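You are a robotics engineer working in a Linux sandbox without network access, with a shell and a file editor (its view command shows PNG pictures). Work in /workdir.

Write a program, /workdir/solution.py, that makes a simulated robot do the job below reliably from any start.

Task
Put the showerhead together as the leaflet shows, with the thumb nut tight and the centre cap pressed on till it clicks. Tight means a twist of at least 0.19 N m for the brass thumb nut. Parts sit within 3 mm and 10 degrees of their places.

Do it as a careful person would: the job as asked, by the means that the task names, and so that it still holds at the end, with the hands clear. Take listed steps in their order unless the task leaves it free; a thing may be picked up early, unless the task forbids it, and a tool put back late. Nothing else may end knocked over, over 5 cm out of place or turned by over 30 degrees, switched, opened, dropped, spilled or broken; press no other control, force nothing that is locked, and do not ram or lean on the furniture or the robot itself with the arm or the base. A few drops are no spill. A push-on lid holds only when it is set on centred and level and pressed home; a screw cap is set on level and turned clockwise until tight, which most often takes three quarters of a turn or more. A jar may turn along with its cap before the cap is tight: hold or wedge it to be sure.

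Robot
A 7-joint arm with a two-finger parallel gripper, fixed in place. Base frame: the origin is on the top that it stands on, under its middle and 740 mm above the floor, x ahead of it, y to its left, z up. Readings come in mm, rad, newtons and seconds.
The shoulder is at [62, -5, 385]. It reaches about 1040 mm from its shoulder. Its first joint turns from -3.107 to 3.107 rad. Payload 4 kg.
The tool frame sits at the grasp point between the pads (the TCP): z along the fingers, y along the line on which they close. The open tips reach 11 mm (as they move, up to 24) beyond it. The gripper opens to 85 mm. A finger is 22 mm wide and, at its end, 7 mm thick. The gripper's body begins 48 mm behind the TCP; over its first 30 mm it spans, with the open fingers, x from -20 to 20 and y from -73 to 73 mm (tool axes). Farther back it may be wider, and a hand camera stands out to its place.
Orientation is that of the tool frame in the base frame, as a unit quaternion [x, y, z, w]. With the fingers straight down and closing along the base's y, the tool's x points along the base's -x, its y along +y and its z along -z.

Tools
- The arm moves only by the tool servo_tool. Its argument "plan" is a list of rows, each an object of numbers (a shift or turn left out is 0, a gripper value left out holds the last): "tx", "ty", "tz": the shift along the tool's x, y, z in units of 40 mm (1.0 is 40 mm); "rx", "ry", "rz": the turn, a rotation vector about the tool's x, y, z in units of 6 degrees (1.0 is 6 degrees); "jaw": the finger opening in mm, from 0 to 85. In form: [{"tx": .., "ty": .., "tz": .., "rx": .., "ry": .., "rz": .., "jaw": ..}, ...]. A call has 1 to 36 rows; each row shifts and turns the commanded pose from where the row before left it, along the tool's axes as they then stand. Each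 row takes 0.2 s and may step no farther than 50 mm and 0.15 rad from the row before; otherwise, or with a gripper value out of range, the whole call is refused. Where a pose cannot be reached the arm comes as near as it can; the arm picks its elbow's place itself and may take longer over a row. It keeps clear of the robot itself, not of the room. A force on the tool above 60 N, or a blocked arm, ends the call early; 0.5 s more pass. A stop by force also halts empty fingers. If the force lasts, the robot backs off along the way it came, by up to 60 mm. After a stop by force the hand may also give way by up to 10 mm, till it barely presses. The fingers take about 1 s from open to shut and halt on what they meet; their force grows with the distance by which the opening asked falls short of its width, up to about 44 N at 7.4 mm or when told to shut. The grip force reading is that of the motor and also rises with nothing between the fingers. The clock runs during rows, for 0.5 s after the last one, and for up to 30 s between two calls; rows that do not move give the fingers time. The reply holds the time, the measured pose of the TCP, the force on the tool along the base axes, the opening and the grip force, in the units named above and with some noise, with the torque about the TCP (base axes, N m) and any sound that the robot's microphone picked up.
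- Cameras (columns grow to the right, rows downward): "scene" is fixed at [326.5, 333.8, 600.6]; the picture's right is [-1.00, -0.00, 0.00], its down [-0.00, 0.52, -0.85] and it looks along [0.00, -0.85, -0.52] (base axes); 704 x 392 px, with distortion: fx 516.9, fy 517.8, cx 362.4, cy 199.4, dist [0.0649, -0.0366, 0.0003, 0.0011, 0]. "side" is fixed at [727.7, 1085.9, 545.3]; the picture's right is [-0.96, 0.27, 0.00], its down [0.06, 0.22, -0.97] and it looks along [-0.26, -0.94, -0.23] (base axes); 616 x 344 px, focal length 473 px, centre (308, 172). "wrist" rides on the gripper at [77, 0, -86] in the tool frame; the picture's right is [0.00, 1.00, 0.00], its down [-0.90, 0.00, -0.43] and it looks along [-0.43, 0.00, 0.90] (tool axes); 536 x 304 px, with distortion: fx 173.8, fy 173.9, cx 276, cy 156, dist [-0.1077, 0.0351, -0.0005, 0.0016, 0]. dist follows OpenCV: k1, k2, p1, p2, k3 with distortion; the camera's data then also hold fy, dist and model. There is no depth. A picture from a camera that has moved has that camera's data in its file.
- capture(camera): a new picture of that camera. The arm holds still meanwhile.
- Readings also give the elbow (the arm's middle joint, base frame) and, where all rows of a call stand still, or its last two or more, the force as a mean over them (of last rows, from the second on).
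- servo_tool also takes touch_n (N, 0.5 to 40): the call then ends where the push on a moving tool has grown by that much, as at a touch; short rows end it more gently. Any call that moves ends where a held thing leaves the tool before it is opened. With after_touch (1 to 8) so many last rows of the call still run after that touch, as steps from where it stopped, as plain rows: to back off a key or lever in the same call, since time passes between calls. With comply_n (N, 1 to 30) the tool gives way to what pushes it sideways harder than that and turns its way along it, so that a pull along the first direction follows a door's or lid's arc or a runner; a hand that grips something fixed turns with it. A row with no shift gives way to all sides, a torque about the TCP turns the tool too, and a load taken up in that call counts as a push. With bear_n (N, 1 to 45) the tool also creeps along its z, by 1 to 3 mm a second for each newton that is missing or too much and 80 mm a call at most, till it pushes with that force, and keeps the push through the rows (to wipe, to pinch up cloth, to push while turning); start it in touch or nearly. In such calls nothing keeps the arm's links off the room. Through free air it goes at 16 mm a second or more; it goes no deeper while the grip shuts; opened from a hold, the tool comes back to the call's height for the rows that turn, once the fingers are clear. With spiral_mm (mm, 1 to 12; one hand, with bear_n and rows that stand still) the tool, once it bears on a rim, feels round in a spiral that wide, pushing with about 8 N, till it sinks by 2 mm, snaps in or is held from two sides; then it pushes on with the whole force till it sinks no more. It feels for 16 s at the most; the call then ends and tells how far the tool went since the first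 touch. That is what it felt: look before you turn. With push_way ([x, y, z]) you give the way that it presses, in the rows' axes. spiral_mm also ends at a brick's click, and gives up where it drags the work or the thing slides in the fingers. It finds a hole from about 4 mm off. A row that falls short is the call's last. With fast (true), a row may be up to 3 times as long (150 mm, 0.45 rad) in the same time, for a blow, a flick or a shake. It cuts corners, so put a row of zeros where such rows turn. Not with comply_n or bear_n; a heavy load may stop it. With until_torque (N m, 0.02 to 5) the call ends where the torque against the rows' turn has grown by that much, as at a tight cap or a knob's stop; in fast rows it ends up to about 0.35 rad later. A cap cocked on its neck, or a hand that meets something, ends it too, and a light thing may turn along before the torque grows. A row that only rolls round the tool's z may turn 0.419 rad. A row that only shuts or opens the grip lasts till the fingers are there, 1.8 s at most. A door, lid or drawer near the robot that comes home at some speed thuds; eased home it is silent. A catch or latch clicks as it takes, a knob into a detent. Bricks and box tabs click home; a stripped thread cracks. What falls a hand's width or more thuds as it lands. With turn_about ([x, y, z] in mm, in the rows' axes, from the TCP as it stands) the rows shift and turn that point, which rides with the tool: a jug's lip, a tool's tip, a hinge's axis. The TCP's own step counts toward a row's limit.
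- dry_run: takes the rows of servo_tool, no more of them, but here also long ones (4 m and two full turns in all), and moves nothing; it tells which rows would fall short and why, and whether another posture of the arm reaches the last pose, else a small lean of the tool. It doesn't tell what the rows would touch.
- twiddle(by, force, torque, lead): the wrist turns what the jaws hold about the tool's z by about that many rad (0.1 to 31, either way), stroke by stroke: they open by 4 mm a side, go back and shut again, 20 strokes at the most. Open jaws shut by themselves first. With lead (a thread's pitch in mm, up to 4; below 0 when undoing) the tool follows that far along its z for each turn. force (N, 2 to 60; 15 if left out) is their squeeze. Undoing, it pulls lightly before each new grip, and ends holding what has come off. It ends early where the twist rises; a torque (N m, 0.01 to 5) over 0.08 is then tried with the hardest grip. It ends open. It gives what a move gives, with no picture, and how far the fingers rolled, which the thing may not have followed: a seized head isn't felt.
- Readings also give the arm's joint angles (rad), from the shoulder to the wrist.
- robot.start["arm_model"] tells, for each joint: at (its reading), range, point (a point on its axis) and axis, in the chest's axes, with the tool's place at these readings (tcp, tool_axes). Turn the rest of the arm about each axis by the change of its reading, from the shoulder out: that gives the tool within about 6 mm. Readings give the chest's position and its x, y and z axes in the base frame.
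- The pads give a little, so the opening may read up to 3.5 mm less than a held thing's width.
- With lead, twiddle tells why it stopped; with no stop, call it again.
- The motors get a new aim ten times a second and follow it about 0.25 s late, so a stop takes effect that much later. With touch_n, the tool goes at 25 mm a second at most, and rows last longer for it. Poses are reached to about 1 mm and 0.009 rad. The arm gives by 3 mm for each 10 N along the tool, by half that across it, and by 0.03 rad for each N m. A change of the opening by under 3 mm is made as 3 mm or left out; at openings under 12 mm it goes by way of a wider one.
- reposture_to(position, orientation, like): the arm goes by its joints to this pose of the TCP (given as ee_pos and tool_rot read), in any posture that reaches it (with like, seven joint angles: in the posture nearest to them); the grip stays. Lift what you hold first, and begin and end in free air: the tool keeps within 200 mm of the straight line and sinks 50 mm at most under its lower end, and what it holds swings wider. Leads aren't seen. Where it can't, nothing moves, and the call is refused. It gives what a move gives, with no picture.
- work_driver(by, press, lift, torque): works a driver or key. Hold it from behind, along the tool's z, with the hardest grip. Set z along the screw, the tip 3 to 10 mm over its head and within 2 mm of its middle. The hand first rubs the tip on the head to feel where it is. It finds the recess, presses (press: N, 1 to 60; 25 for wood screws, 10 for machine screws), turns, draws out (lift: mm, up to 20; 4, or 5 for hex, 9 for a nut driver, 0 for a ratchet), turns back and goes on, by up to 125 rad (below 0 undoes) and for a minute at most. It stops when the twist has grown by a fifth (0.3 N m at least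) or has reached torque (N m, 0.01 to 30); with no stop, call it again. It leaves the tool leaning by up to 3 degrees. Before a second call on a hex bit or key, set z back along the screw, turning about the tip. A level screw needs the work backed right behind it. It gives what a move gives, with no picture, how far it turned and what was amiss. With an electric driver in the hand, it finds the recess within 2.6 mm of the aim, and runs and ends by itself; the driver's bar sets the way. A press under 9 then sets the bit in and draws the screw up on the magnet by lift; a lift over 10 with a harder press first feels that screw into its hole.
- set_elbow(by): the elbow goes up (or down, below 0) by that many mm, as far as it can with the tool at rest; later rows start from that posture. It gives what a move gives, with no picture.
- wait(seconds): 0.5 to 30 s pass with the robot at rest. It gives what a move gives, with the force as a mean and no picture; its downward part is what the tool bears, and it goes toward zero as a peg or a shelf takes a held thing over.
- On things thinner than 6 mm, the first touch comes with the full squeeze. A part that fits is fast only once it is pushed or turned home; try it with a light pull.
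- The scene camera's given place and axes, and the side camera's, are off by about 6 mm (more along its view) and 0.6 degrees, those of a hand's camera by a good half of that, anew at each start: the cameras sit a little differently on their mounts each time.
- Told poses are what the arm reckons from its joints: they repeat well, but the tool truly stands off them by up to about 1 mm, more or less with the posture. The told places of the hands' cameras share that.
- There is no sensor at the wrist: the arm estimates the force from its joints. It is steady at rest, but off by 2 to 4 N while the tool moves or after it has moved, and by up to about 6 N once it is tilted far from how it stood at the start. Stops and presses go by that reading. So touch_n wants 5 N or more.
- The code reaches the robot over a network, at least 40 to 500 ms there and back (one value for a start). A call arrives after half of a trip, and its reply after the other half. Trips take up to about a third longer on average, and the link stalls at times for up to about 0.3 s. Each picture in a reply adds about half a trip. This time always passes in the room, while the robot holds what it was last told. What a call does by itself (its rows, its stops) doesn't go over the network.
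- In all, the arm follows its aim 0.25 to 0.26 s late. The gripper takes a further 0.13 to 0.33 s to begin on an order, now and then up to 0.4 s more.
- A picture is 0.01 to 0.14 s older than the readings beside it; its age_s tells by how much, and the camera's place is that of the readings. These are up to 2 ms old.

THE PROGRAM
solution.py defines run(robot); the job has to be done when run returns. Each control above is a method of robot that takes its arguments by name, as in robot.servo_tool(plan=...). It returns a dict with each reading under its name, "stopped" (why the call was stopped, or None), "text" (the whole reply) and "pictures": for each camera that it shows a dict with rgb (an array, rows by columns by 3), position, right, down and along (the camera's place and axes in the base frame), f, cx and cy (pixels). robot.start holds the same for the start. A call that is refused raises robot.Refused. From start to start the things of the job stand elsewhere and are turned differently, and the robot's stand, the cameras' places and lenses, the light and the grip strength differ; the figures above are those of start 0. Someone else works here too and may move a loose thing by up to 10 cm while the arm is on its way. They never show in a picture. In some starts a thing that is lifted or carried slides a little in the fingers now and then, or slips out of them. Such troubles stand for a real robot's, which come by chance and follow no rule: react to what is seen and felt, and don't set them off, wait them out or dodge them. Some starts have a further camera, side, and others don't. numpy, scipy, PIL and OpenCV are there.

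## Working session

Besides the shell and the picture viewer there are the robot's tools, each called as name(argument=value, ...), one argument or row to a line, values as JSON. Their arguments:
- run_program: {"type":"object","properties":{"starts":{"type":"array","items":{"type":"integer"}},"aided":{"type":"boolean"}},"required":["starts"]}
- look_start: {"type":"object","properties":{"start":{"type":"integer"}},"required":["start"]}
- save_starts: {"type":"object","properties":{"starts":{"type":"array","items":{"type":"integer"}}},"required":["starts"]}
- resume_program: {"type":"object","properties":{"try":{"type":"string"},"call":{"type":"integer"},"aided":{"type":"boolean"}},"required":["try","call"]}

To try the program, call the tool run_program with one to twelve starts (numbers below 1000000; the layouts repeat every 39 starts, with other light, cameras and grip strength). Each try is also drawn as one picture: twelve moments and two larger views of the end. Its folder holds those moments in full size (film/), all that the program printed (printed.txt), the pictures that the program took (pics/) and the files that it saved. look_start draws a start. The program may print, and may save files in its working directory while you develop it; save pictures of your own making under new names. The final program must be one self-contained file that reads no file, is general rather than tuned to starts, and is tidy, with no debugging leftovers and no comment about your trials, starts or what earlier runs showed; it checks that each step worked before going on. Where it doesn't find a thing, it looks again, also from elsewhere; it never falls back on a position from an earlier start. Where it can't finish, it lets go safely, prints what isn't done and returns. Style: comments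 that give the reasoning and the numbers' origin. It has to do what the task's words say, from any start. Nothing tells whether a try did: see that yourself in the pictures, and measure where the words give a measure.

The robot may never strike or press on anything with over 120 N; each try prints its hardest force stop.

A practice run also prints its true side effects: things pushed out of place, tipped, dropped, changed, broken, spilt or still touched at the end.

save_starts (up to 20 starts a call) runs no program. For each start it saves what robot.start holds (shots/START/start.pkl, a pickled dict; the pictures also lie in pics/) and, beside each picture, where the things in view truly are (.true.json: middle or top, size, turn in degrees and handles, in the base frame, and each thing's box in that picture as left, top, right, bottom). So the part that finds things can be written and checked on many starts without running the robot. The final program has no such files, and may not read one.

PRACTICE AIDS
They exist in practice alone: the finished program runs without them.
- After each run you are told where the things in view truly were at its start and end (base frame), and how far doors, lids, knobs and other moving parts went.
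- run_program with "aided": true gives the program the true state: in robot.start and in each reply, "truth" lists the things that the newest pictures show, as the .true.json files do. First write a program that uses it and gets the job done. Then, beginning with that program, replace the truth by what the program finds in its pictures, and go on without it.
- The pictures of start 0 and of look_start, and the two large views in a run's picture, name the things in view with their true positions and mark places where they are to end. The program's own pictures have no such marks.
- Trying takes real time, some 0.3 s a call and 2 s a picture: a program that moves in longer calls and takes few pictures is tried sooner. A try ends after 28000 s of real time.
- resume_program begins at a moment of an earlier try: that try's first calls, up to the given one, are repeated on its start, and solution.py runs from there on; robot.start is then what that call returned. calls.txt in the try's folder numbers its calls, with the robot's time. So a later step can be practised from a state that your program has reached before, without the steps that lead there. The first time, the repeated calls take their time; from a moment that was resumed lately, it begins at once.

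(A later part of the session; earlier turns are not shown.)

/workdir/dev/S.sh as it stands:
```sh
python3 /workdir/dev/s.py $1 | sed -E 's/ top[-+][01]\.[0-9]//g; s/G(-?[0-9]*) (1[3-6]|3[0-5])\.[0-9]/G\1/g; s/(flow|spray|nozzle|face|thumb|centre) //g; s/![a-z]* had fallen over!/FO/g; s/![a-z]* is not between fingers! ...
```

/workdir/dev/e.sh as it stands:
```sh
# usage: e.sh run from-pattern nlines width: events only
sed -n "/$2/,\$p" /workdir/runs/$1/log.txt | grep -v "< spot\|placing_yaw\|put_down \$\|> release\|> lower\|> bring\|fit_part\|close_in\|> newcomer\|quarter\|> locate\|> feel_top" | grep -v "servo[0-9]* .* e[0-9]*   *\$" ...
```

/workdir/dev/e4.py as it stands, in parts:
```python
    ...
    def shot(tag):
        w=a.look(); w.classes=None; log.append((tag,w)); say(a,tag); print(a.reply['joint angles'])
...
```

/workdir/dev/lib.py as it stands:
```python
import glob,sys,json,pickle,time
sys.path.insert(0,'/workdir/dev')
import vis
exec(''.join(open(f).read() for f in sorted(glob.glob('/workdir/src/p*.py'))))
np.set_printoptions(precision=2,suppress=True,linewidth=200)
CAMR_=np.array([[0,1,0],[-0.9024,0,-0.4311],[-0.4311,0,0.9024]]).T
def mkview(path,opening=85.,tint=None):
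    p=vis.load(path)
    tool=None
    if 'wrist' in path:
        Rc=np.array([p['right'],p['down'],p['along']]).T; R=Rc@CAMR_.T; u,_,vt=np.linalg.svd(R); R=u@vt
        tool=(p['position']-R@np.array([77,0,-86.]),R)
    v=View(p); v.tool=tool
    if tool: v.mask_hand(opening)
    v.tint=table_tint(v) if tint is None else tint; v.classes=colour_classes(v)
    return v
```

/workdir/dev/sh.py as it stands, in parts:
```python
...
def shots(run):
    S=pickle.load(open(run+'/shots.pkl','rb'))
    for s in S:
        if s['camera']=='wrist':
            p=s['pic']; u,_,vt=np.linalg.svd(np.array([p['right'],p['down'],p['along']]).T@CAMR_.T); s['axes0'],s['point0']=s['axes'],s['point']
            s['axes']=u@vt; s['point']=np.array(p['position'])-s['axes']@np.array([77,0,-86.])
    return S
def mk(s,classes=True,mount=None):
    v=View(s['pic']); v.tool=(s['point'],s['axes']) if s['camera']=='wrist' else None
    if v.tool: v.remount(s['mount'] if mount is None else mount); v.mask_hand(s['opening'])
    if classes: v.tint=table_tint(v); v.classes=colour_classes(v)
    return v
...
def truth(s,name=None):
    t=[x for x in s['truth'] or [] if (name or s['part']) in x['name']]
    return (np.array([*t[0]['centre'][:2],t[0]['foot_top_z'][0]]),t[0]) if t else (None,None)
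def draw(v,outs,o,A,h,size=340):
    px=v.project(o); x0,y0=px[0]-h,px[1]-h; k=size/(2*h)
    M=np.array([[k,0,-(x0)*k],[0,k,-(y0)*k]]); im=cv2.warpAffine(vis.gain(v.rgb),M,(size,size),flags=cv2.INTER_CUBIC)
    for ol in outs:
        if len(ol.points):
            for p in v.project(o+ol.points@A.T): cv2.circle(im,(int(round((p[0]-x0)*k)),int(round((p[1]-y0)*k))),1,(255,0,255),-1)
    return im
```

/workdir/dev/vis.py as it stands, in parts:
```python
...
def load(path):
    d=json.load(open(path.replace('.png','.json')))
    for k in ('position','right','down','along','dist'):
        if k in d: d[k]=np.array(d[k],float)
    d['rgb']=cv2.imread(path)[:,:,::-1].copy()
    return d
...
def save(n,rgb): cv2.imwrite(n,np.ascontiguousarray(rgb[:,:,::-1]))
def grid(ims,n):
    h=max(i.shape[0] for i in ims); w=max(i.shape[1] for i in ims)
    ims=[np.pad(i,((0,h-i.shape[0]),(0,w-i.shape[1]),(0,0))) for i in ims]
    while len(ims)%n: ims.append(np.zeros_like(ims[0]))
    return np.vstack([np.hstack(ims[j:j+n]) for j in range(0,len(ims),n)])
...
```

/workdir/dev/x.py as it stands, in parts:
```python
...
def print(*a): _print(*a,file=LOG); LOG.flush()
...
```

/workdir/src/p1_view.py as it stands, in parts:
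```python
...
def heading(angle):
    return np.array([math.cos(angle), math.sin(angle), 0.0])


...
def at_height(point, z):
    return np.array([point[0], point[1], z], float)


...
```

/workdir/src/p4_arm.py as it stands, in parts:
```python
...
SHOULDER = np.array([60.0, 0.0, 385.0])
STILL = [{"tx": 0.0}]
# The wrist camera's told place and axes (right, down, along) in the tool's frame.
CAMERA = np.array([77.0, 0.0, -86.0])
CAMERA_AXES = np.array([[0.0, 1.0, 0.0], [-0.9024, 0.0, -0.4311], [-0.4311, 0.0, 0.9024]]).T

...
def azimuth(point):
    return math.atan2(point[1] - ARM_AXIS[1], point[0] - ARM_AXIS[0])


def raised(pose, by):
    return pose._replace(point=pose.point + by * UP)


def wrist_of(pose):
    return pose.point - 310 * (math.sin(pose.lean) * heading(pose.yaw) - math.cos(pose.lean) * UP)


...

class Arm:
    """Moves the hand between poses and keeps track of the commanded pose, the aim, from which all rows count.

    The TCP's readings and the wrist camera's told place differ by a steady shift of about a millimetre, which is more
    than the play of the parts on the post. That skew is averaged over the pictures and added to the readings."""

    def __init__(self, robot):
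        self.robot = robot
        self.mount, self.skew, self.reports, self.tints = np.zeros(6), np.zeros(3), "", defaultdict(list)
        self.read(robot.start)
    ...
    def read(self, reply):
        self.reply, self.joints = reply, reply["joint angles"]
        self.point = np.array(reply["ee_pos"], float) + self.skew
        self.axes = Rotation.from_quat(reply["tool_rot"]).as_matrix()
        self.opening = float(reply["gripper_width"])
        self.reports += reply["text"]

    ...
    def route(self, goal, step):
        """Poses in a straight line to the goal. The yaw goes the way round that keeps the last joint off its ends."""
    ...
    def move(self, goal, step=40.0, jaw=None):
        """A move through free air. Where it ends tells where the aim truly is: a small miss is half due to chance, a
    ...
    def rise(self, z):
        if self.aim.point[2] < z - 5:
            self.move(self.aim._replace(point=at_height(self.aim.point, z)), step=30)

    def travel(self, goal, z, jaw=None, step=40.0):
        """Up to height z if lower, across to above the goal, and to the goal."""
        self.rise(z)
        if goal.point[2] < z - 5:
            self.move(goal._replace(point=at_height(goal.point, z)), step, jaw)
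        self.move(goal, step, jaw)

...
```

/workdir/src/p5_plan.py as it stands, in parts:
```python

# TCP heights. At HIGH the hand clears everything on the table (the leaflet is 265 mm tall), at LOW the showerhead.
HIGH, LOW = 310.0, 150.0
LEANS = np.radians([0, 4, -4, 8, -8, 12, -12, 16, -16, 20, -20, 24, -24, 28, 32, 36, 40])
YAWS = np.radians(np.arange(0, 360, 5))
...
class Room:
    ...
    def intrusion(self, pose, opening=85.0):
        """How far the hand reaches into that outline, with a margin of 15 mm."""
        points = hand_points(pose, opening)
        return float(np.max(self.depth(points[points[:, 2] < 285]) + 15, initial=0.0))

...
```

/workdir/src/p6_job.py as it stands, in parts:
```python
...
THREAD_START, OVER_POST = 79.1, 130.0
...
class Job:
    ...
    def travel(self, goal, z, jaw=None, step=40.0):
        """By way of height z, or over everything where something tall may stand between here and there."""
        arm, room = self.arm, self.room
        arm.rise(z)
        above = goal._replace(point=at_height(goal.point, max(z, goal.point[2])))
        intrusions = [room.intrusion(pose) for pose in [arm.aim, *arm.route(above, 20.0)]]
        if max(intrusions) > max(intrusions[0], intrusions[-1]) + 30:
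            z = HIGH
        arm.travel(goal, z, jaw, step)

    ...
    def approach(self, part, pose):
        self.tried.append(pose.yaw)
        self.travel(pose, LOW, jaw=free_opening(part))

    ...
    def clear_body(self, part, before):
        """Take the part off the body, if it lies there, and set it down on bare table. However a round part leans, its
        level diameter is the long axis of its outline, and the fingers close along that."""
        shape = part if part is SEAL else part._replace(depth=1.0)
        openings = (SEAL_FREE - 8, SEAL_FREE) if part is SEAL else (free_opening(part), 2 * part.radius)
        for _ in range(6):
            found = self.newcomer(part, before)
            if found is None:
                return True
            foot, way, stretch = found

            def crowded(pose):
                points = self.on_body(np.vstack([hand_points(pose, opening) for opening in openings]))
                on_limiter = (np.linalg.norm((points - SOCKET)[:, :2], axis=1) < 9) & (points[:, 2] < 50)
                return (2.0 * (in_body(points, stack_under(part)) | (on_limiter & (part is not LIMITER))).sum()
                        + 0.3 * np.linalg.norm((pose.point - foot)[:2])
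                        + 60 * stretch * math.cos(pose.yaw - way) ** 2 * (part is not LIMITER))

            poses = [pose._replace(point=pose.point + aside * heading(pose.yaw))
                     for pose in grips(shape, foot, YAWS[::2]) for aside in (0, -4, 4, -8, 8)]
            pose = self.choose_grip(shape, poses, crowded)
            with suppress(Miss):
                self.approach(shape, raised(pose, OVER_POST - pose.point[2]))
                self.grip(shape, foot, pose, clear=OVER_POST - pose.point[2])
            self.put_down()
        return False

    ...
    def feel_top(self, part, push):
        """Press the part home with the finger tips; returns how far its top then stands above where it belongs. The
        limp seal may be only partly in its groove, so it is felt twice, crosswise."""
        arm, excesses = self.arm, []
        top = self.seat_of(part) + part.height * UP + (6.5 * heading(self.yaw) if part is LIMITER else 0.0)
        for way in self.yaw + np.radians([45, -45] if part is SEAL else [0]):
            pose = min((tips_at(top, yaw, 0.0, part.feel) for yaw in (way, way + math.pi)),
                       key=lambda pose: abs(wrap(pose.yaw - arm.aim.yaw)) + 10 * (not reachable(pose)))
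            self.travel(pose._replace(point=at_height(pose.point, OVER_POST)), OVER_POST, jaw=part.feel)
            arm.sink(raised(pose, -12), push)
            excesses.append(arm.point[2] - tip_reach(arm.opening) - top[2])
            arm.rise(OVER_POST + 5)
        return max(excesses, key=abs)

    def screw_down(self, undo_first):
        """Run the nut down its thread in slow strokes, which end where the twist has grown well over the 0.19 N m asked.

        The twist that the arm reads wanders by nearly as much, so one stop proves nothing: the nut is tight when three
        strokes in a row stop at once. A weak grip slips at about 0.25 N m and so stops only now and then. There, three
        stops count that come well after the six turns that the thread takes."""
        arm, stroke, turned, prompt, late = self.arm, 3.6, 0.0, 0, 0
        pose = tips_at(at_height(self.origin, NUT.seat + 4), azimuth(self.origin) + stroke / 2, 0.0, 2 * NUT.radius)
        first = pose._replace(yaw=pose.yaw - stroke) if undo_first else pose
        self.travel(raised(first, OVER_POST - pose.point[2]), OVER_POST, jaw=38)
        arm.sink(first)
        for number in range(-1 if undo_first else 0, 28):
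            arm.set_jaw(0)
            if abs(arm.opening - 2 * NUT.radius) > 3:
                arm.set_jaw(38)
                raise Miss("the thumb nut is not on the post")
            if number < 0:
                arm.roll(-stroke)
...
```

run_program(
  starts=[32,38,12,13,14,25],
  aided=true,
)

```text
start 32: the program ran to its end; ended at 146 s after 107 calls; force stops 0; side effects: none; picture: runs/043_start32/film.png
truly, at the start (base frame, mm): green flow limiter middle [298.0, -352.0, 10.0], turned 150.0 degrees; black seal middle [254.0, -693.0, 20.0], turned 156.0 degrees; orange rotor middle [380.0, -452.0, 5.0], turned -53.0 degrees; white spray chamber middle [118.0, -427.0, 11.0], turned -146.0 degrees; blue nozzle mat middle [325.0, -725.0, 25.0], turned 176.0 degrees; chrome face plate middle [396.0, -757.0, 22.0], turned 141.0 degrees; brass thumb nut middle [65.0, -334.0, 5.0], turned 51.0 degrees; white centre cap middle [194.0, -449.0, 7.0], turned 91.0 degrees; leaflet middle [43.0, -760.0, 133.0], turned 141.0 degrees; kitchen roll middle [-431.0, -432.0, 115.0], turned 135.0 degrees
truly, at the end (base frame, mm): green flow limiter middle [233.0, -533.0, 41.0], turned 32.0 degrees; black seal middle [252.0, -673.0, 18.0], turned 153.0 degrees; orange rotor middle [380.0, -452.0, 5.0], turned -53.0 degrees; white spray chamber middle [118.0, -427.0, 11.0], turned -146.0 degrees; blue nozzle mat middle [325.0, -725.0, 25.0], turned 176.0 degrees; chrome face plate middle [396.0, -757.0, 22.0], turned 141.0 degrees; brass thumb nut middle [65.0, -334.0, 5.0], turned 51.0 degrees; white centre cap middle [194.0, -449.0, 7.0], turned 91.0 degrees; oak peg board middle [325.0, -725.0, 13.0], turned 156.0 degrees;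 leaflet middle [43.0, -760.0, 133.0], turned 141.0 degrees
Stopped: the seal was not found. Not fitted: seal, rotor, spray chamber, nozzle mat, face plate, thumb nut, centre cap.

start 38: the program ran to its end; ended at 264 s after 166 calls; force stops 0; side effects: none; picture: runs/043_start38/film.png
truly, at the start (base frame, mm): green flow limiter middle [210.0, -352.0, 10.0], turned -70.0 degrees; black seal middle [211.0, -696.0, 20.0], turned 123.0 degrees; orange rotor middle [408.0, -369.0, 5.0], turned -42.0 degrees; white spray chamber middle [139.0, -380.0, 11.0], turned 66.0 degrees; blue nozzle mat middle [253.0, -762.0, 25.0], turned 143.0 degrees; chrome face plate middle [295.0, -827.0, 22.0], turned 108.0 degrees; brass thumb nut middle [70.0, -319.0, 5.0], turned 154.0 degrees; white centre cap middle [-55.0, -484.0, 7.0], turned -160.0 degrees; leaflet middle [-64.0, -709.0, 133.0], turned 135.0 degrees
truly, at the end (base frame, mm): green flow limiter middle [196.0, -498.0, 41.0], turned 144.0 degrees; black seal middle [214.0, -699.0, 20.0], turned 121.0 degrees; orange rotor middle [408.0, -369.0, 5.0], turned -42.0 degrees; white spray chamber middle [139.0, -380.0, 11.0], turned 66.0 degrees; blue nozzle mat middle [253.0, -762.0, 25.0], turned 143.0 degrees; chrome face plate middle [295.0, -827.0, 22.0], turned 108.0 degrees; brass thumb nut middle [70.0, -319.0, 5.0], turned 154.0 degrees; white centre cap middle [-55.0, -484.0, 7.0], turned -160.0 degrees; oak peg board middle [253.0, -762.0, 13.0], turned 123.0 degrees; leaflet middle [-64.0, -709.0, 133.0], turned 135.0 degrees
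Stopped: the seal could not be fitted. Not fitted: seal, rotor, spray chamber, nozzle mat, face plate, thumb nut, centre cap.

start 12: the program ran to its end; ended at 678 s after 418 calls; force stops 0; side effects: none; picture: runs/043_start12/film.png
truly, at the start (base frame, mm): green flow limiter middle [458.0, -166.0, 10.0], turned -135.0 degrees; black seal middle [698.0, -200.0, 20.0], turned 152.0 degrees; orange rotor middle [669.0, -87.0, 5.0], turned -75.0 degrees; white spray chamber middle [590.0, -324.0, 11.0], turned -167.0 degrees; blue nozzle mat middle [767.0, -236.0, 25.0], turned 172.0 degrees; chrome face plate middle [836.0, -272.0, 22.0], turned 137.0 degrees; brass thumb nut middle [275.0, -405.0, 5.0], turned 37.0 degrees; white centre cap middle [391.0, -374.0, 7.0], turned 18.0 degrees; oak peg board middle [767.0, -236.0, 13.0], turned 152.0 degrees; leaflet middle [627.0, -545.0, 133.0], turned 178.0 degrees
truly, at the end (base frame, mm): black seal middle [550.0, -200.0, 39.0], turned -90.0 degrees; orange rotor middle [550.0, -200.0, 55.0], turned -86.0 degrees; white spray chamber middle [550.0, -200.0, 54.0], turned -158.0 degrees; blue nozzle mat middle [168.0, -342.0, 29.0], turned -157.0 degrees; chrome face plate middle [867.0, -230.0, 22.0], turned 149.0 degrees; brass thumb nut middle [275.0, -405.0, 5.0], turned 37.0 degrees; white centre cap middle [391.0, -374.0, 7.0], turned 18.0 degrees; oak peg board middle [790.0, -209.0, 13.0], turned 165.0 degrees; leaflet middle [627.0, -545.0, 133.0], turned 178.0 degrees
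Stopped: the nozzle mat was not found. Not fitted: nozzle mat, face plate, thumb nut, centre cap.

start 13: the program ran to its end; ended at 1024 s after 567 calls; force stops 1, the hardest at 60 N; side effects: none; picture: runs/043_start13/film.png
truly, at the start (base frame, mm): green flow limiter middle [737.0, 129.0, 10.0], turned -39.0 degrees; black seal middle [383.0, 323.0, 20.0], turned -14.0 degrees; orange rotor middle [457.0, 229.0, 5.0], turned -60.0 degrees; white spray chamber middle [823.0, 408.0, 11.0], turned -22.0 degrees; blue nozzle mat middle [307.0, 342.0, 25.0], turned 6.0 degrees; chrome face plate middle [231.0, 361.0, 22.0], turned -29.0 degrees; brass thumb nut middle [566.0, 393.0, 5.0], turned -119.0 degrees; white centre cap middle [666.0, 168.0, 7.0], turned 131.0 degrees
truly, at the end (base frame, mm): green flow limiter middle [560.0, 263.0, 41.0], turned 10.0 degrees; black seal middle [550.0, 250.0, 39.0], turned -81.0 degrees; white spray chamber middle [550.0, 249.0, 53.0], turned -25.0 degrees; blue nozzle mat middle [550.0, 250.0, 68.0], turned -42.0 degrees; chrome face plate middle [550.0, 250.0, 70.0], turned 52.0 degrees; brass thumb nut middle [550.0, 250.0, 77.0], turned -130.0 degrees; white centre cap middle [666.0, 168.0, 7.0], turned 131.0 degrees; oak peg board middle [287.0, 361.0, 13.0], turned 9.0 degrees; leaflet middle [486.0, 557.0, 133.0], turned -3.0 degrees
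Stopped: enough. Not fitted: centre cap.

start 14: the program ran to its end; ended at 439 s after 282 calls; force stops 0; side effects: none; picture: runs/043_start14/film.png
truly, at the start (base frame, mm): green flow limiter middle [411.0, 238.0, 10.0], turned -150.0 degrees; black seal middle [727.0, 160.0, 20.0], turned 143.0 degrees; orange rotor middle [527.0, 285.0, 5.0], turned -24.0 degrees; white spray chamber middle [613.0, -4.0, 11.0], turned -109.0 degrees; blue nozzle mat middle [789.0, 113.0, 25.0], turned 163.0 degrees; chrome face plate middle [851.0, 66.0, 22.0], turned 128.0 degrees; brass thumb nut middle [571.0, 214.0, 5.0], turned -174.0 degrees; white centre cap middle [511.0, 183.0, 7.0], turned -22.0 degrees
truly, at the end (base frame, mm): green flow limiter middle [591.0, 87.0, 41.0], turned 54.0 degrees; black seal middle [600.0, 100.0, 39.0], turned -177.0 degrees; orange rotor middle [601.0, 100.0, 55.0], turned -43.0 degrees; white spray chamber middle [600.0, 100.0, 54.0], turned -65.0 degrees; blue nozzle mat middle [771.0, 146.0, 22.0], turned 160.0 degrees; chrome face plate middle [842.0, 73.0, 22.0], turned 126.0 degrees; brass thumb nut middle [571.0, 214.0, 5.0], turned -174.0 degrees; white centre cap middle [511.0, 183.0, 7.0], turned -22.0 degrees; oak peg board middle [783.0, 122.0, 13.0], turned 141.0 degrees; leaflet middle [529.0, -220.0, 133.0], turned 179.0 degrees
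Stopped: the nozzle mat could not be fitted. Not fitted: nozzle mat, face plate, thumb nut, centre cap.

start 25: the program ran to its end; ended at 471 s after 302 calls; force stops 0; side effects: none; picture: runs/043_start25/film.png
truly, at the start (base frame, mm): green flow limiter middle [276.0, -797.0, 10.0], turned -149.0 degrees; black seal middle [297.0, -614.0, 20.0], turned 143.0 degrees; orange rotor middle [351.0, -394.0, 5.0], turned 178.0 degrees; white spray chamber middle [198.0, -321.0, 11.0], turned -46.0 degrees; blue nozzle mat middle [359.0, -661.0, 25.0], turned 163.0 degrees; chrome face plate middle [421.0, -709.0, 22.0], turned 128.0 degrees; brass thumb nut middle [43.0, -427.0, 5.0], turned -56.0 degrees; white centre cap middle [-20.0, -439.0, 7.0], turned -150.0 degrees
truly, at the end (base frame, mm): green flow limiter middle [197.0, -498.0, 41.0], turned -64.0 degrees; black seal middle [213.0, -495.0, 39.0], turned 91.0 degrees; orange rotor middle [212.0, -495.0, 55.0], turned 158.0 degrees; white spray chamber middle [213.0, -495.0, 54.0], turned -56.0 degrees; blue nozzle mat middle [355.0, -722.0, 10.0], turned -174.0 degrees; chrome face plate middle [419.0, -722.0, 22.0], turned 127.0 degrees; brass thumb nut middle [43.0, -427.0, 5.0], turned -56.0 degrees; white centre cap middle [-20.0, -439.0, 7.0], turned -150.0 degrees; oak peg board middle [358.0, -673.0, 13.0], turned 142.0 degrees; leaflet middle [-2.0, -759.0, 133.0], turned 125.0 degrees
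Stopped: the nozzle mat could not be fitted. Not fitted: nozzle mat, face plate, thumb nut, centre cap.
```

```bash
cd /workdir; sh dev/S.sh 043 900; cat > dev/t46.py <<'E'
import sys
exec(open('/workdir/dev/sh.py').read())
# crops of the part in chosen shots: run:shot[,shot]
ims=[]
for a in sys.argv[1:]:
    run,ks=a.split(':'); S=shots('/workdir/runs/'+run)
    for k in map(int,ks.split(',')):
        s=S[k]; v=mk(s,False); f,t=truth(s)
        if f is None: print(run,k,'unseen'); continue
        c=np.array(t['centre'],float); d=np.linalg.norm(c-v.position)
        print(run,k,s['stack'][1:],f,t['tilt'])
        ims.append(draw(v,[],c,np.eye(3),int(75*v.focal[0]/d),240))
vis.save('/workdir/dev/o.png',vis.grid(ims,5))
E
for r in 32 38 12 14 25; do echo == $r; sed -n '/DROP/,$p' runs/043_start$r/log.txt | grep "shot.*wrist\|DROP" | awk '{ $1=$1 }; 1' | sed -E 's/^#[0-9]+ //; s/wrist truth//; s/yaw [-0-9.]+//' | cut -c1-48 | uniq -f1 | head -14 | tr '\n' ';'; echo; done
```

```text
== 043_start12 Stopped: the mat was not found. Not fitted: mat, plate, nut, cap.
   limi: G 31.9 | seal: G <thud> G 9.9 -19.0 G 10.1 -18.9 G 9.8 -18.8 G 11.1 -16.0 G 11.1 -17.3 G 11.2 -18.0 G 1.5 FO LEFT#185 G LEFT#200 NB G 10.1 ASK -15.6 G 37.2 | roto: G 69.8 70.3 50.1 | cham: G 43.0 | mat: G8 G 2.4 FO -4.5 G FO c.. !mat was not found! !mat was not found!
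== 043_start13 Stopped: enough. Not fitted: cap.
   #1 t11 repos0 [508.81 -42.97 359.99] F [ 1.8 ] Tz 0.05 w 85.2 g J3 -0.00 J7 -0.00 e776
   limi: G 32.4 | seal: G G 36.4 | roto: G 49.6 | cham: G32 52.7 52.8 42.9 | mat: G <thud> LEFT#162 G ASK -15.6 G NB G 68.0 69.0 63.0 | plat: G G 1.8 ASK <thud> LEFT#275 G 69.9 | nut: G G G G-8 G -8.2 G LEFT#396 G 79.3 screwT
== 043_start14 Stopped: the mat could not be fitted. Not fitted: mat, plate, nut, cap.
   limi: G 32.8 | seal: G G 37.3 | roto: G 50.3 | cham: G 42.9 | mat: G4 G4 LEFT#176 NB !mat could not be fitted!
== 043_start25 Stopped: the mat could not be fitted. Not fitted: mat, plate, nut, cap.
   limi: G20 30.6 | seal: G G 10.7 -4.1 G 37.0 | roto: G 50.0 | cham: G 42.9 | mat: G4 G16 6.7 FO LEFT#198 !mat could not be fitted!
== 043_start32 Stopped: the seal was not found. Not fitted: seal, rotor, chamber, mat, plate, nut, cap.
   limi: G 33.1 | seal: G4 c.. !seal was not found! !seal was not found!
== 043_start38 Stopped: the seal could not be fitted. Not fitted: seal, rotor, chamber, mat, plate, nut, cap.
   limi: G 32.4 | seal: G !seal could not be fitted!
== 32
DROP seal [ 251.33 -670.43 122.47];shot15  [ 252. -673. 6.]  tilt 13;
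== 38
DROP seal [ 210.54 -696.13 123.4 ];shot15  [ 214. -699. 16.]  tilt 0;
== 12
DROP seal [ 678.92 -198.94 121.99];shot15  [ 676. -201. 6.]  tilt 10;shot17  [ 677. -201. 6.]  tilt 10;shot18  [ 678. -201. 6.]  tilt 10;shot19  [ 678. -202. 6.]  tilt 10;shot20  [ 681. -206. 6.]  tilt 10;shot21  [ 681. -211. 7.]  tilt 9;shot22  [ 682. -214. 7.]  tilt 9;shot25  [ 680. -214. 7.]  tilt 9;shot27  [ 683. -219. 7.]  tilt 9;shot29  [ 435. -106. 0.]  tilt 0;shot32  [669. -87. 0.]  tilt 0;shot36  [ 590. -324. 0.]  tilt 0;shot40  [ 780. -242. 20.]  tilt 0;
== 14
DROP seal [726.7 161.16 122.86];shot15  [730. 167. 16.]  tilt 0;shot20  [527. 285. 0.]  tilt 0;shot24  [613. -4. 0.]  tilt 0;shot28  [789. 113. 20.]  tilt 0;DROP nozzle mat [768.47 112.46 115.68];shot32  [774. 139. 4.]  tilt 19;shot36  [771. 146. 4.]  tilt 20;
== 25
DROP seal [ 235.95 -530.22 123.21];shot15  [ 243. -596. -1.]  tilt 170;shot17 wrist;shot29  [ 359. -662. 20.]  tilt 0;DROP nozzle mat [ 357.82 -659.48 116.02];shot33  [ 360. -719. -5.]  tilt 164;shot37  [ 355. -722. -5.]  tilt 164;
```

```bash
cd /workdir; python3 dev/t46.py 043_start32:16,17 043_start38:16,17 043_start12:15,24,42,43 043_start14:33,34,37 043_start25:34,35,38,39; for r in 32 38; do sed -n '/DROP/,$p' runs/043_start$r/log.txt | grep -v "servo" | sed -E 's/ +/ /g' | cut -c1-170 | head -22; done
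```

```text
043_start32 16 ['clear_body', 'newcomer'] [ 252. -673.    6.] 13
043_start32 17 ['fetch', 'locate'] [ 252. -673.    6.] 13
 DROP seal [ 251.33 -670.43 122.47]
 > put_down 
 > release 
 > seems_home seal view 
 > newcomer seal view 
 #62 shot15 wrist truth [ 252. -673. 6.] yaw 153.0 tilt 13
 < seems_home False
 > clear_body seal view 
 > newcomer seal view 
 #64 shot16 wrist truth [ 252. -673. 6.] yaw 153.0 tilt 13
 < clear_body True
 > fetch seal 
 > locate seal 
 #66 shot17 wrist truth [ 252. -673. 6.] yaw 153.0 tilt 13
 < spot [[0.77,[ 250.83 -672.43 5.6 ]]]
 > close_in seal [ 250.83 -672.43 5.6 ] 
 #68 shot18 wrist truth [ 252. -673. 6.] yaw 153.0 tilt 13
 < spot [[0.33,[ 250.83 -673.93 5.6 ]]]
 < close_in [view,0.33,[ 250.83 -673.93 5.6 ]]
 < fit_part Fit([ 250.82 -674.49 0. ],0.50,0.33)
 < fit_part Fit([ 252.24 -673.56 16. ],0.56,0.48)
 < spot [[0.26,[ 232.5 -702.5 5.6]]]
 DROP seal [ 210.54 -696.13 123.4 ]
 > put_down 
 > release 
 > seems_home seal view 
 > newcomer seal view 
 ! newcomer Miss('the arm does not reach its pose')
 ! seems_home Miss('the arm does not reach its pose')
 > put_down 
 > clear_body seal view 
 > newcomer seal view 
 ! newcomer Miss('the arm does not reach its pose')
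 ! clear_body Miss('the arm does not reach its pose')
 > put_down 
 > clear_body seal view 
 > newcomer seal view 
 ! newcomer Miss('the arm does not reach its pose')
 ! clear_body Miss('the arm does not reach its pose')
 > put_down 
 > clear_body seal view 
 > newcomer seal view 
 ! newcomer Miss('the arm does not reach its pose')
 ! clear_body Miss('the arm does not reach its pose')Traceback (most recent call last):
  File "/workdir/dev/t46.py", line 8, in <module>
    s=S[k]; v=mk(s,False); f,t=truth(s)
      ~^^^
IndexError: list index out of range
```

View /workdir/dev/o.png

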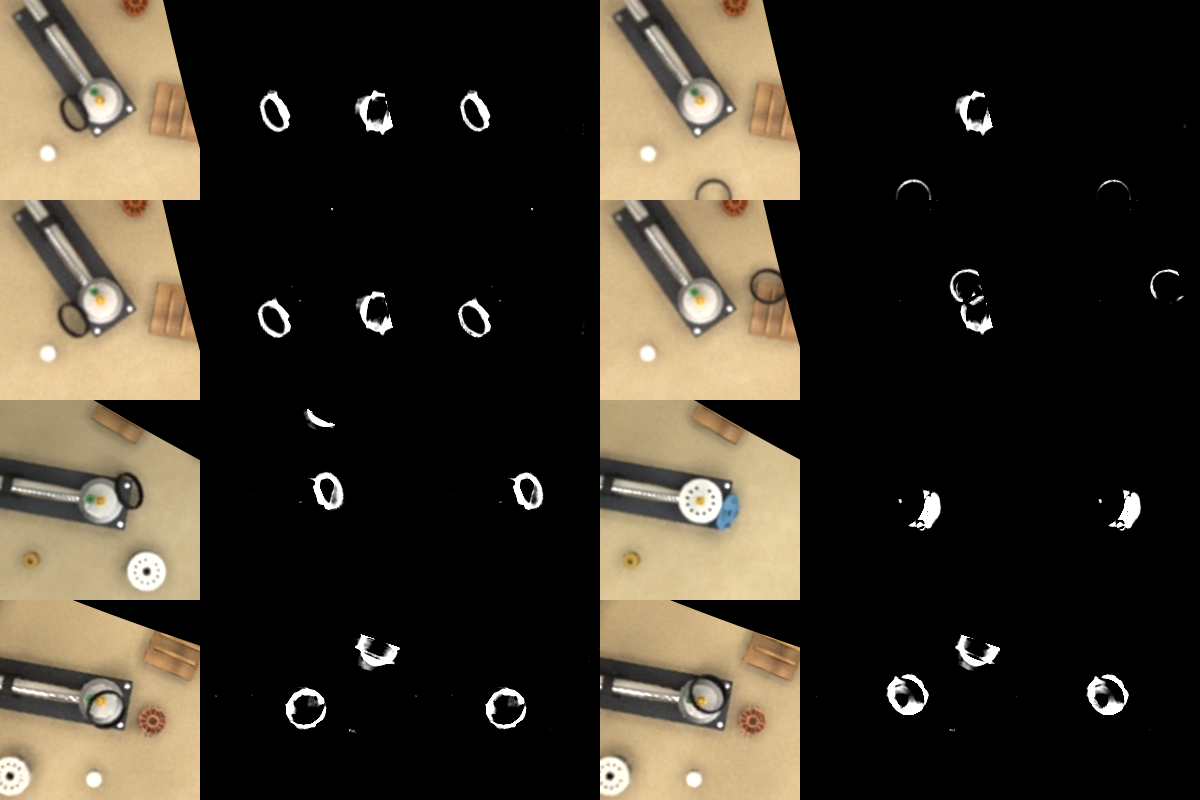

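```bash
cd /workdir; python3 dev/t46.py 043_start32:17,18 043_start12:15,24,41,42,43,44 043_start14:33,34,35 043_start25:34,35,36 2>&1 | tail -15;  sed -n '/DROP/,$p' runs/043_start38/log.txt | grep "servo" | sed -E 's/ +/ /g; s/F \[[^]]*\] Tz [-0-9.]* //' | cut -c1-210 | head -12; grep -B8 "shot11 " runs/043_start38/log.txt | tail -3 | cut -c1-150; for r in 14 25; do tail -12 runs/043_start$r/log.txt | sed -E 's/ +/ /g; s/F \[[^]]*\] Tz [-0-9.]* //' | cut -c1-210 | head -8; done
```

```text
043_start32 17 ['fetch', 'locate'] [ 252. -673.    6.] 13
043_start32 18 ['fetch', 'locate', 'close_in'] [ 252. -673.    6.] 13
043_start12 15 ['seems_home', 'newcomer'] [ 676. -201.    6.] 10
043_start12 24 ['fetch', 'locate', 'close_in'] [ 682. -214.    7.] 9
043_start12 41 ['fetch', 'locate'] [ 780. -242.   20.] 0
043_start12 42 ['fetch', 'locate', 'close_in'] [ 780. -242.   20.] 0
043_start12 43 ['fetch'] [ 780. -242.   20.] 0
043_start12 44 ['seems_home', 'newcomer'] [ 727. -233.    7.] 12
043_start14 33 ['clear_body', 'newcomer'] [774. 139.   4.] 19
043_start14 34 ['fetch', 'locate'] [774. 139.   4.] 19
043_start14 35 ['fetch', 'locate', 'close_in'] [774. 139.   4.] 19
043_start25 34 ['clear_body', 'newcomer'] [ 360. -719.   -5.] 164
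043_start25 35 ['fetch', 'locate'] [ 360. -719.   -5.] 164
043_start25 36 ['fetch', 'locate', 'close_in'] [ 360. -719.   -5.] 164
 #56 t95 servo1 [ 211.04 -696.63 125.7 ] w 23.6 g 0.1 J3 -0.03 J7 -0.48 e501 
 #57 t96 servo3 [ 210.84 -696.43 125.1 ] w 26.8 g 0.1 J3 -0.03 J7 -0.48 e501 
 #58 t97 servo3 [ 210.74 -696.63 140.4 ] w 26.8 g 0.1 J3 -0.02 J7 -0.48 e507 
 #59 t98 servo1 [ 210.24 -695.93 150.1 ] w 26.8 g 0.0 J3 -0.02 J7 -0.48 e511 
 #60 t100 servo6 [ 210.74 -695.83 267.9 ] w 26.8 g 0.1 J3 0.05 J7 -0.47 e502 ['out of reach, approached as far as the arm can: row 5 (row 5: joint 4 at its end (1 is at the shoulder); short by 16.0 mm and 0.0 r
 #61 t102 servo2 [ 210.74 -695.83 267.6 ] w 26.8 g 0.2 J3 0.04 J7 -0.47 e502 
 #62 t103 servo2 [ 210.04 -693.73 278.2 ] w 26.8 g 0.0 J3 0.05 J7 -0.47 e505 ['out of reach, approached as far as the arm can: row 1 (row 1: joint 4 at its end (1 is at the shoulder); short by 11.0 mm and 0.0 r
 #63 t104 servo2 [ 210.04 -693.73 278. ] w 26.8 g 0.0 J3 0.04 J7 -0.47 e504 
 #64 t105 servo2 [ 209.74 -692.73 285.2 ] w 26.8 g 0.1 J3 0.05 J7 -0.47 e509 ['out of reach, approached as far as the arm can: row 1 (row 1: joint 4 at its end (1 is at the shoulder); short by 9.0 mm and 0.0 ra
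 #65 t106 servo2 [ 209.74 -692.63 285.2 ] w 26.8 g 0.1 J3 0.05 J7 -0.47 e509 
 #66 t108 servo5 [ 209.74 -696.33 150.3 ] w 26.8 g 0.1 J3 0.05 J7 -0.47 e512 
 #67 t110 servo6 [ 209.44 -694.63 274.4 ] w 26.8 g 0.0 J3 0.11 J7 -0.48 e506 ['out of reach, approached as far as the arm can: row 5 (row 5: joint 4 at its end (1 is at the shoulder); short by 9.0 mm and 0.0 ra
 #39 t69 servo6 [ 190.27 -500.03  310.85] F [-1.5 -1.3 -0.7] Tz -0.18 w 0.0 g 21.9 J3 0.17 J7 -1.57 e740   
 #40 t73 servo14 [ 189.27 -422.53  310.05] F [-0.6 -1.9  0.7] Tz -0.02 w 85.2 g 0.0 J3 -0.27 J7 -0.12 e769   
 #41 shot11 wrist truth [ 211. -696.   16.] yaw 123.0 tilt 0
 #276 t431 servo1 [777.09 133.56 300.48] w 67.5 g 0.0 J3 0.18 J7 0.77 e519 ['out of reach, approached as far as the arm can: row 1 (row 1: joint 4 at its end (1 is at the shoulder); short by 11.0 mm and 0.017 r
 #277 t432 servo2 [776.99 133.66 300.28] w 67.5 g 0.1 J3 0.18 J7 0.77 e519 
 #278 t433 servo1 [776.49 133.36 302.08] w 67.5 g 0.1 J3 0.18 J7 0.78 e524 ['out of reach, approached as far as the arm can: row 1 (row 1: joint 4 at its end (1 is at the shoulder); short by 9.0 mm and 0.017 ra
 #279 t434 servo2 [776.39 133.26 302.08] w 67.5 g 0.0 J3 0.18 J7 0.78 e524 
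 #280 t436 servo5 [780.19 133.66 153.48] w 67.5 g 0.0 J3 0.15 J7 0.85 e519 
 ! newcomer Miss('the arm does not reach its pose')
 ! clear_body Miss('the arm does not reach its pose')
! fit Trouble('the nozzle mat could not be fitted')
 #296 t463 servo1 [ 357.96 -721.67 304.83] w 68.0 g 0.2 J3 0.28 J7 0.72 e513 ['out of reach, approached as far as the arm can: row 1 (row 1: joint 4 at its end (1 is at the shoulder); short by 5.0 mm and 0.0 ra
 #297 t464 servo2 [ 357.16 -721.67 305.03] w 68.0 g 0.0 J3 0.28 J7 0.72 e513 
 #298 t465 servo1 [ 356.66 -721.77 307.03] w 68.0 g 0.0 J3 0.28 J7 0.71 e512 ['out of reach, approached as far as the arm can: row 1 (row 1: joint 4 at its end (1 is at the shoulder); short by 4.0 mm and 0.0 ra
 #299 t466 servo2 [ 356.86 -721.77 307.13] w 68.0 g 0.0 J3 0.28 J7 0.71 e512 
 #300 t468 servo6 [ 358.86 -723.57 155.53] w 68.0 g 0.0 J3 0.25 J7 0.91 e515 
 ! newcomer Miss('the arm does not reach its pose')
 ! clear_body Miss('the arm does not reach its pose')
! fit Trouble('the nozzle mat could not be fitted')
```

View /workdir/dev/o.png

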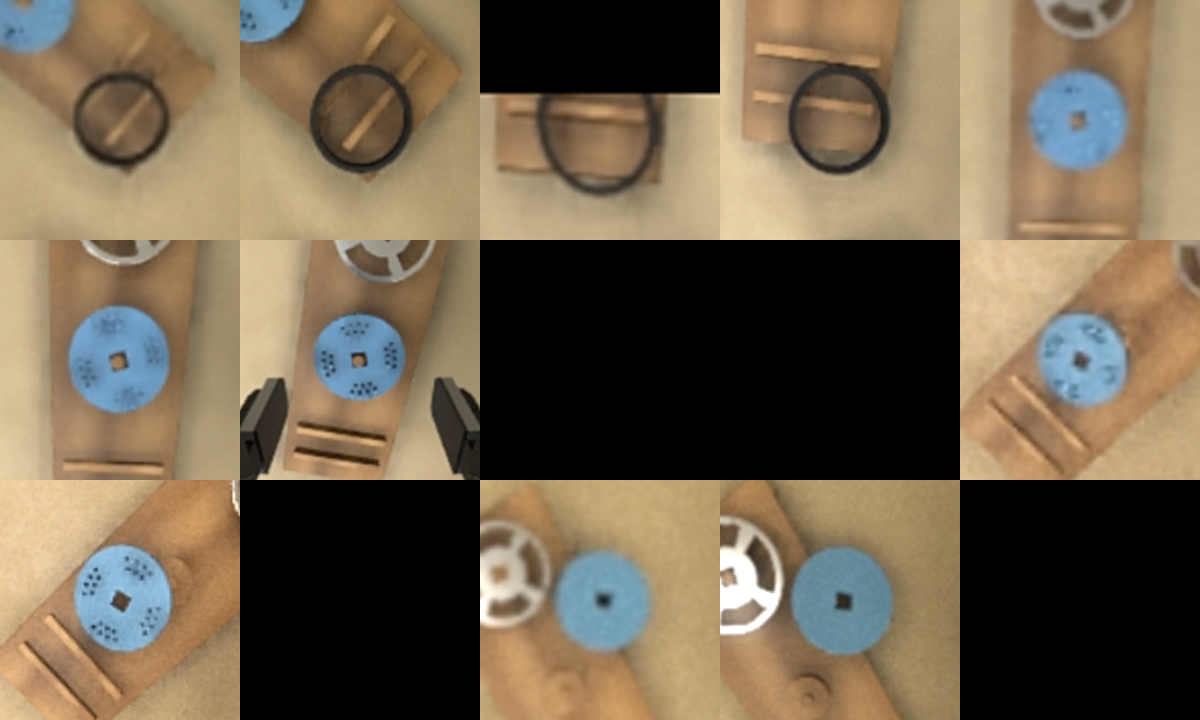

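```bash
cd /workdir; python3 - <<'E'
p='src/p4_arm.py'; s=open(p).read()
def rep(a,b):
    global s
    assert s.count(a)==1,(s.count(a),a)
    s=s.replace(a,b)
rep('''class Arm:
''','''def above(pose, z):
    """The pose at height z. Where the arm is too short for that, it is drawn in towards the shoulder."""
    pose = pose._replace(point=at_height(pose.point, z))
    while z > LOW and np.linalg.norm(wrist_of(pose) - SHOULDER) > 725:
        pose = pose._replace(point=pose.point - 5 * heading(azimuth(pose.point)))
    return pose


class Arm:
''')
rep('''            self.move(self.aim._replace(point=at_height(self.aim.point, z)), step=30)
''','''            self.move(above(self.aim, z), step=30)
''')
rep('''            self.move(goal._replace(point=at_height(goal.point, z)), step, jaw)
''','''            self.move(above(goal, z), step, jaw)
''')
rep('''STILL = [{"tx": 0.0}]
''','''STILL = [{"tx": 0.0}]
# TCP heights. At HIGH the hand clears everything on the table (the leaflet is 265 mm tall), at LOW the showerhead.
HIGH, LOW = 310.0, 150.0
''')
open(p,'w').write(s)
p='src/p5_plan.py'; s=open(p).read()
rep('''# TCP heights. At HIGH the hand clears everything on the table (the leaflet is 265 mm tall), at LOW the showerhead.
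HIGH, LOW = 310.0, 150.0
''','')
open(p,'w').write(s)
p='src/p6_job.py'; s=open(p).read()
rep('''        above = goal._replace(point=at_height(goal.point, max(z, goal.point[2])))
        intrusions = [room.intrusion(pose) for pose in [arm.aim, *arm.route(above, 20.0)]]
''','''        route = arm.route(above(goal, max(z, goal.point[2])), 20.0)
        intrusions = [room.intrusion(pose) for pose in [arm.aim, *route]]
''')
rep('''self.travel(pose._replace(point=at_height(pose.point, OVER_POST)), OVER_POST, jaw=part.feel)''','''self.travel(above(pose, OVER_POST), OVER_POST, jaw=part.feel)''')
rep('''self.approach(shape, raised(pose, OVER_POST - pose.point[2]))''','''self.approach(shape, above(pose, OVER_POST))''')
rep('''self.travel(raised(first, OVER_POST - pose.point[2]), OVER_POST, jaw=38)''','''self.travel(above(first, OVER_POST), OVER_POST, jaw=38)''')
open(p,'w').write(s)
E
sh dev/e.sh 043_start12 "DROP nozzle" 42 165; sh dev/e.sh 043_start14 "DROP nozzle" 16 165 | tail -8;  sh dev/e.sh 043_start25 "DROP nozzle" 22 165 | tail -14
```

```text
 DROP nozzle mat [724.56 -230.31 116.9 ]
 > seems_home nozzle mat view 
 #332 shot44 wrist truth [727. -233. 7.] yaw 173.0 tilt 12
 < seems_home False
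 > clear_body nozzle mat view 
 #334 shot45 wrist truth [727. -233. 7.] yaw 173.0 tilt 12
 < clear_body True
 > fetch nozzle mat 
 #336 shot46 wrist truth [727. -233. 7.] yaw 173.0 tilt 12
 #338 shot47 wrist truth [727. -233. 7.] yaw 173.0 tilt 12
 < locate [[725.56 -232.31 2. ],None,[view,view]]
 > set_right nozzle mat [725.56 -232.31 2. ] None [view,view] 
 < choose_grip P([725.56 -232.31 20.43],-55,0)
 > grip nozzle mat [725.56 -232.31 0. ] P([725.56 -232.31 20.43],-55,0) {'clear': 60.0}
 #344 t563 servo12 [726.57 -232.88 23.3 ] w 70.8 g 1.5 T8 
 #347 t568 servo3 [725.57 -232.08 33.2 ] w 8.8 g 42.9 T25 foot 2.4
 ! fetch Miss('the nozzle mat had fallen over')
 > set_down [350. -190. 0.] -2.06 140.00 
 #350 t580 servo34 [348.67 -192.68 26.3 ] w 8.8 g 43.0 T6 ["row 30: touch] foot -4.5
 > clear_body nozzle mat view 
 #357 shot48 wrist truth [339. -213. 0.] yaw -28.0 tilt 90
 < clear_body True
 > fetch nozzle mat 
 #359 shot49 wrist truth [339. -213. 0.] yaw -28.0 tilt 90
 #361 shot50 wrist truth [339. -213. 0.] yaw -28.0 tilt 90
 < locate [[336.46 -211.31 28.7 ],[-0.88 0.47 0. ],[view,view]]
 > set_right nozzle mat [336.46 -211.31 28.7 ] [-0.88 0.47 0. ] [view,view] 
 < choose_grip P([336.46 -211.31 20.43],-28,0)
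 > grip nozzle mat [336.46 -211.31 0. ] P([336.46 -211.31 20.43],-28,0) {'clear': 60.0}
 #365 t600 servo13 [336.36 -211.29 20.59] w 70.4 g 0.2 T8 
 #367 t603 servo3 [335.96 -211.09 35.69] w 35.6 g 37.0 T25 foot 13.0
 ! fetch Miss('the nozzle mat had fallen over')
 > set_down [170. -340. 0.] -2.74 140.00 
 #370 t615 servo36 [169.76 -339.99 22.79] w 35.6 g 36.2 T6 ["row 32: touch] foot 0.1
 > clear_body nozzle mat view 
 #377 shot51 wrist truth [168. -342. 0.] yaw -157.0 tilt 90
 < clear_body True
 > fetch nozzle mat 
 #379 shot52 wrist truth [168. -342. 0.] yaw -157.0 tilt 90
 #381 shot53 wrist truth [168. -342. 0.] yaw -157.0 tilt 90
 #383 shot54 wrist truth [168. -342. 0.] yaw -157.0 tilt 90
 #385 shot55 wrist truth [168. -342. 0.] yaw -157.0 tilt 90
 #166 shot34 wrist truth [774. 139. 4.] yaw 163.0 tilt 19
 #168 shot35 wrist truth [774. 139. 4.] yaw 163.0 tilt 19
 < locate [[773.97 137.46 2. ],None,[view,view]]
 > set_right nozzle mat [773.97 137.46 2. ] None [view,view] 
 < choose_grip P([773.2 136.35 20.95],55,4)
 > grip nozzle mat [773.97 137.46 0. ] P([773.2 136.35 20.95],55,4) {'clear': 60.0}
 #174 t281 servo12 [776.59 134.56 34.28] w 71.6 g 0.5 T8 ["row 12: touch] 
 #176 t284 servo3 [778.49 133.36 47.08] w 25.1 g 21.2 ['row 3: the held thing left the tool; c=m'] 
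 #186 shot35 wrist truth [360. -719. -5.] yaw -164.0 tilt 164
 #188 shot36 wrist truth [360. -719. -5.] yaw -164.0 tilt 164
 < locate [[357.32 -718.48 2. ],None,[view,view]]
 > set_right nozzle mat [357.32 -718.48 2. ] None [view,view] 
 < choose_grip P([357.51 -718.59 22.51],-30,16)
 > grip nozzle mat [357.32 -718.48 0. ] P([357.51 -718.59 22.51],-30,16) {'clear': 60.0}
 #194 t323 servo13 [356.66 -719.47 26.13] w 70.8 g 1.4 T8 
 #197 t328 servo3 [359.46 -720.67 42.13] w 23.9 g 25.9 T25 foot 6.7
 ! fetch Miss('the nozzle mat had fallen over')
 > set_down [200. -310. 0.] 0.34 140.00 
 #198 t329 servo4 [357.06 -718.07 93.23] w 0.0 g 15.2 ['row 3: the held thing left the tool; c=m'] 
 > clear_body nozzle mat view 
 #203 t336 servo6 [357.66 -716.37 282.03] w 68.0 g 0.1 ['out of reach, approached as far as the arm can: row 6 (row 6: joint 4 at its end (1 is at the shoulder); sho
 #205 t338 servo1 [356.46 -714.77 290.53] w 68.0 g 0.1 ['out of reach, approached as far as the arm can: row 1 (row 1: joint 4 at its end (1 is at the shoulder); sho
```

```bash
cd /workdir; for r in 16 19 22 26; do sed -n '/> grip nozzle/,/> lower/p' runs/042_start$r/log.txt | grep servo | head -5 | sed -E 's/ +/ /g; s/F \[[^]]*\] Tz [-0-9.]* //; s/ J3 .*//' | tr '\n' ';'; echo; done; for r in 12 13; do sed -n '/DROP nozzle/,$p' runs/043_start$r/log.txt | grep -A4 "> grip nozzle" | grep servo | head -9 | sed -E 's/ +/ /g; s/F \[[^]]*\] Tz [-0-9.]* //; s/ J3 .*//' | tr '\n' ';'; echo; done; python3 - <<'E'
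import json,glob
d=json.load(open(sorted(glob.glob('/workdir/shots/0/pics/*scene.true.json'))[0]))
for t in (d if isinstance(d,list) else d.get('things',d)):
    if any(w in t['name'] for w in ('peg','mat','seal','plate','nut')): print({k:v for k,v in t.items() if k!='box'})
E
```

```text
 #127 t230 servo1 [ 310. -601.98 68.27] w 70.8 g 0.2; #128 t232 servo7 [ 310. -600.48 37.77] w 70.8 g 0.1; #129 t235 servo3 [ 310.1 -600.68 38.67] w 58.0 g 43.4; #130 t236 servo3 [ 310. -600.98 52.77] w 58.0 g 43.1; #131 t238 servo3 [ 310.6 -600.68 115.47] w 58.0 g 43.1;
 #126 t218 servo1 [ 340.28 -569.11 68.07] w 71.2 g 0.1; #127 t220 servo7 [ 340.28 -568.91 38.17] w 71.2 g 0.0; #128 t222 servo3 [ 340.08 -568.91 38.37] w 57.6 g 23.4; #129 t224 servo3 [ 341.08 -568.91 51.87] w 57.6 g 23.4; #130 t225 servo3 [ 340.48 -568.91 116.07] w 57.6 g 23.6;
 #127 t242 servo2 [ 219.34 -718.66 67.9 ] w 70.0 g 0.0; #128 t244 servo7 [ 218.64 -718.76 37.8 ] w 70.0 g 0.0; #129 t246 servo3 [ 218.74 -718.86 38.3 ] w 58.0 g 38.2; #130 t247 servo3 [ 218.64 -718.06 52.3 ] w 58.0 g 37.7; #131 t249 servo3 [ 218.54 -718.26 115.6 ] w 58.0 g 37.4;
 #127 t239 servo1 [ 368.9 -669.19 68.44] w 70.8 g 0.0; #128 t241 servo7 [ 368.8 -668.39 37.64] w 70.8 g 0.1; #129 t244 servo3 [ 368.9 -668.79 38.44] w 57.7 g 43.2; #130 t245 servo3 [ 369. -668.79 53.54] w 57.7 g 42.8; #131 t247 servo3 [ 369.2 -668.19 116.04] w 57.7 g 42.2;
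 #343 t560 servo3 [ 725.37 -231.68 80.2 ] w 70.4 g 0.0; #344 t563 servo12 [ 726.57 -232.88 23.3 ] w 70.8 g 1.5; #345 t564 servo1 [ 726.67 -232.88 23.2 ] w 70.8 g 1.5; #346 t566 servo3 [ 730.17 -232.98 30.8 ] w 31.2 g 0.9; #364 t596 servo3 [ 336.36 -210.89 80.79] w 70.4 g 0.1; #365 t600 servo13 [ 336.36 -211.29 20.59] w 70.4 g 0.2; #366 t602 servo3 [ 336.26 -211.79 22.69] w 36.0 g 38.0; #367 t603 servo3 [ 335.96 -211.09 35.69] w 35.6 g 37.0;

{'name': 'black seal', 'centre': [331.0, -507.0, 20.0], 'size': [58.0, 58.0, 8.0], 'yaw': 113.0, 'tilt': 0, 'foot_top_z': [16.0, 24.0]}
{'name': 'blue nozzle mat', 'centre': [362.0, -579.0, 25.0], 'size': [57.0, 57.0, 9.0], 'yaw': 133.0, 'tilt': 0, 'foot_top_z': [20.0, 29.0]}
{'name': 'chrome face plate', 'centre': [392.0, -651.0, 22.0], 'size': [58.0, 58.0, 4.0], 'yaw': 98.0, 'tilt': 0, 'foot_top_z': [20.0, 24.0]}
{'name': 'brass thumb nut', 'centre': [200.0, -216.0, 5.0], 'size': [26.0, 26.0, 10.0], 'yaw': -126.0, 'tilt': 0, 'foot_top_z': [0.0, 10.0]}
```

```bash
cd /workdir; sed -n '/DROP nozzle/,/> fit face/p' runs/043_start13/log.txt | grep -v "< spot\|placing\|put_down\|release" | grep -A4 "> grip\|< locate" | grep "servo\|grip\|locate" | sed -E 's/ +/ /g; s/F \[([^]]*)\] Tz [-0-9.]* /F\1 /; s/ J3 .* e[0-9]+//' | cut -c1-150 | head -30;  sed -n '/DROP nozzle/,/> fit face/p' runs/043_start13/log.txt | grep "shot" | awk '{ $1=$1 }; 1' | cut -c1-70 | uniq -f2
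```

```text
(no output)
```

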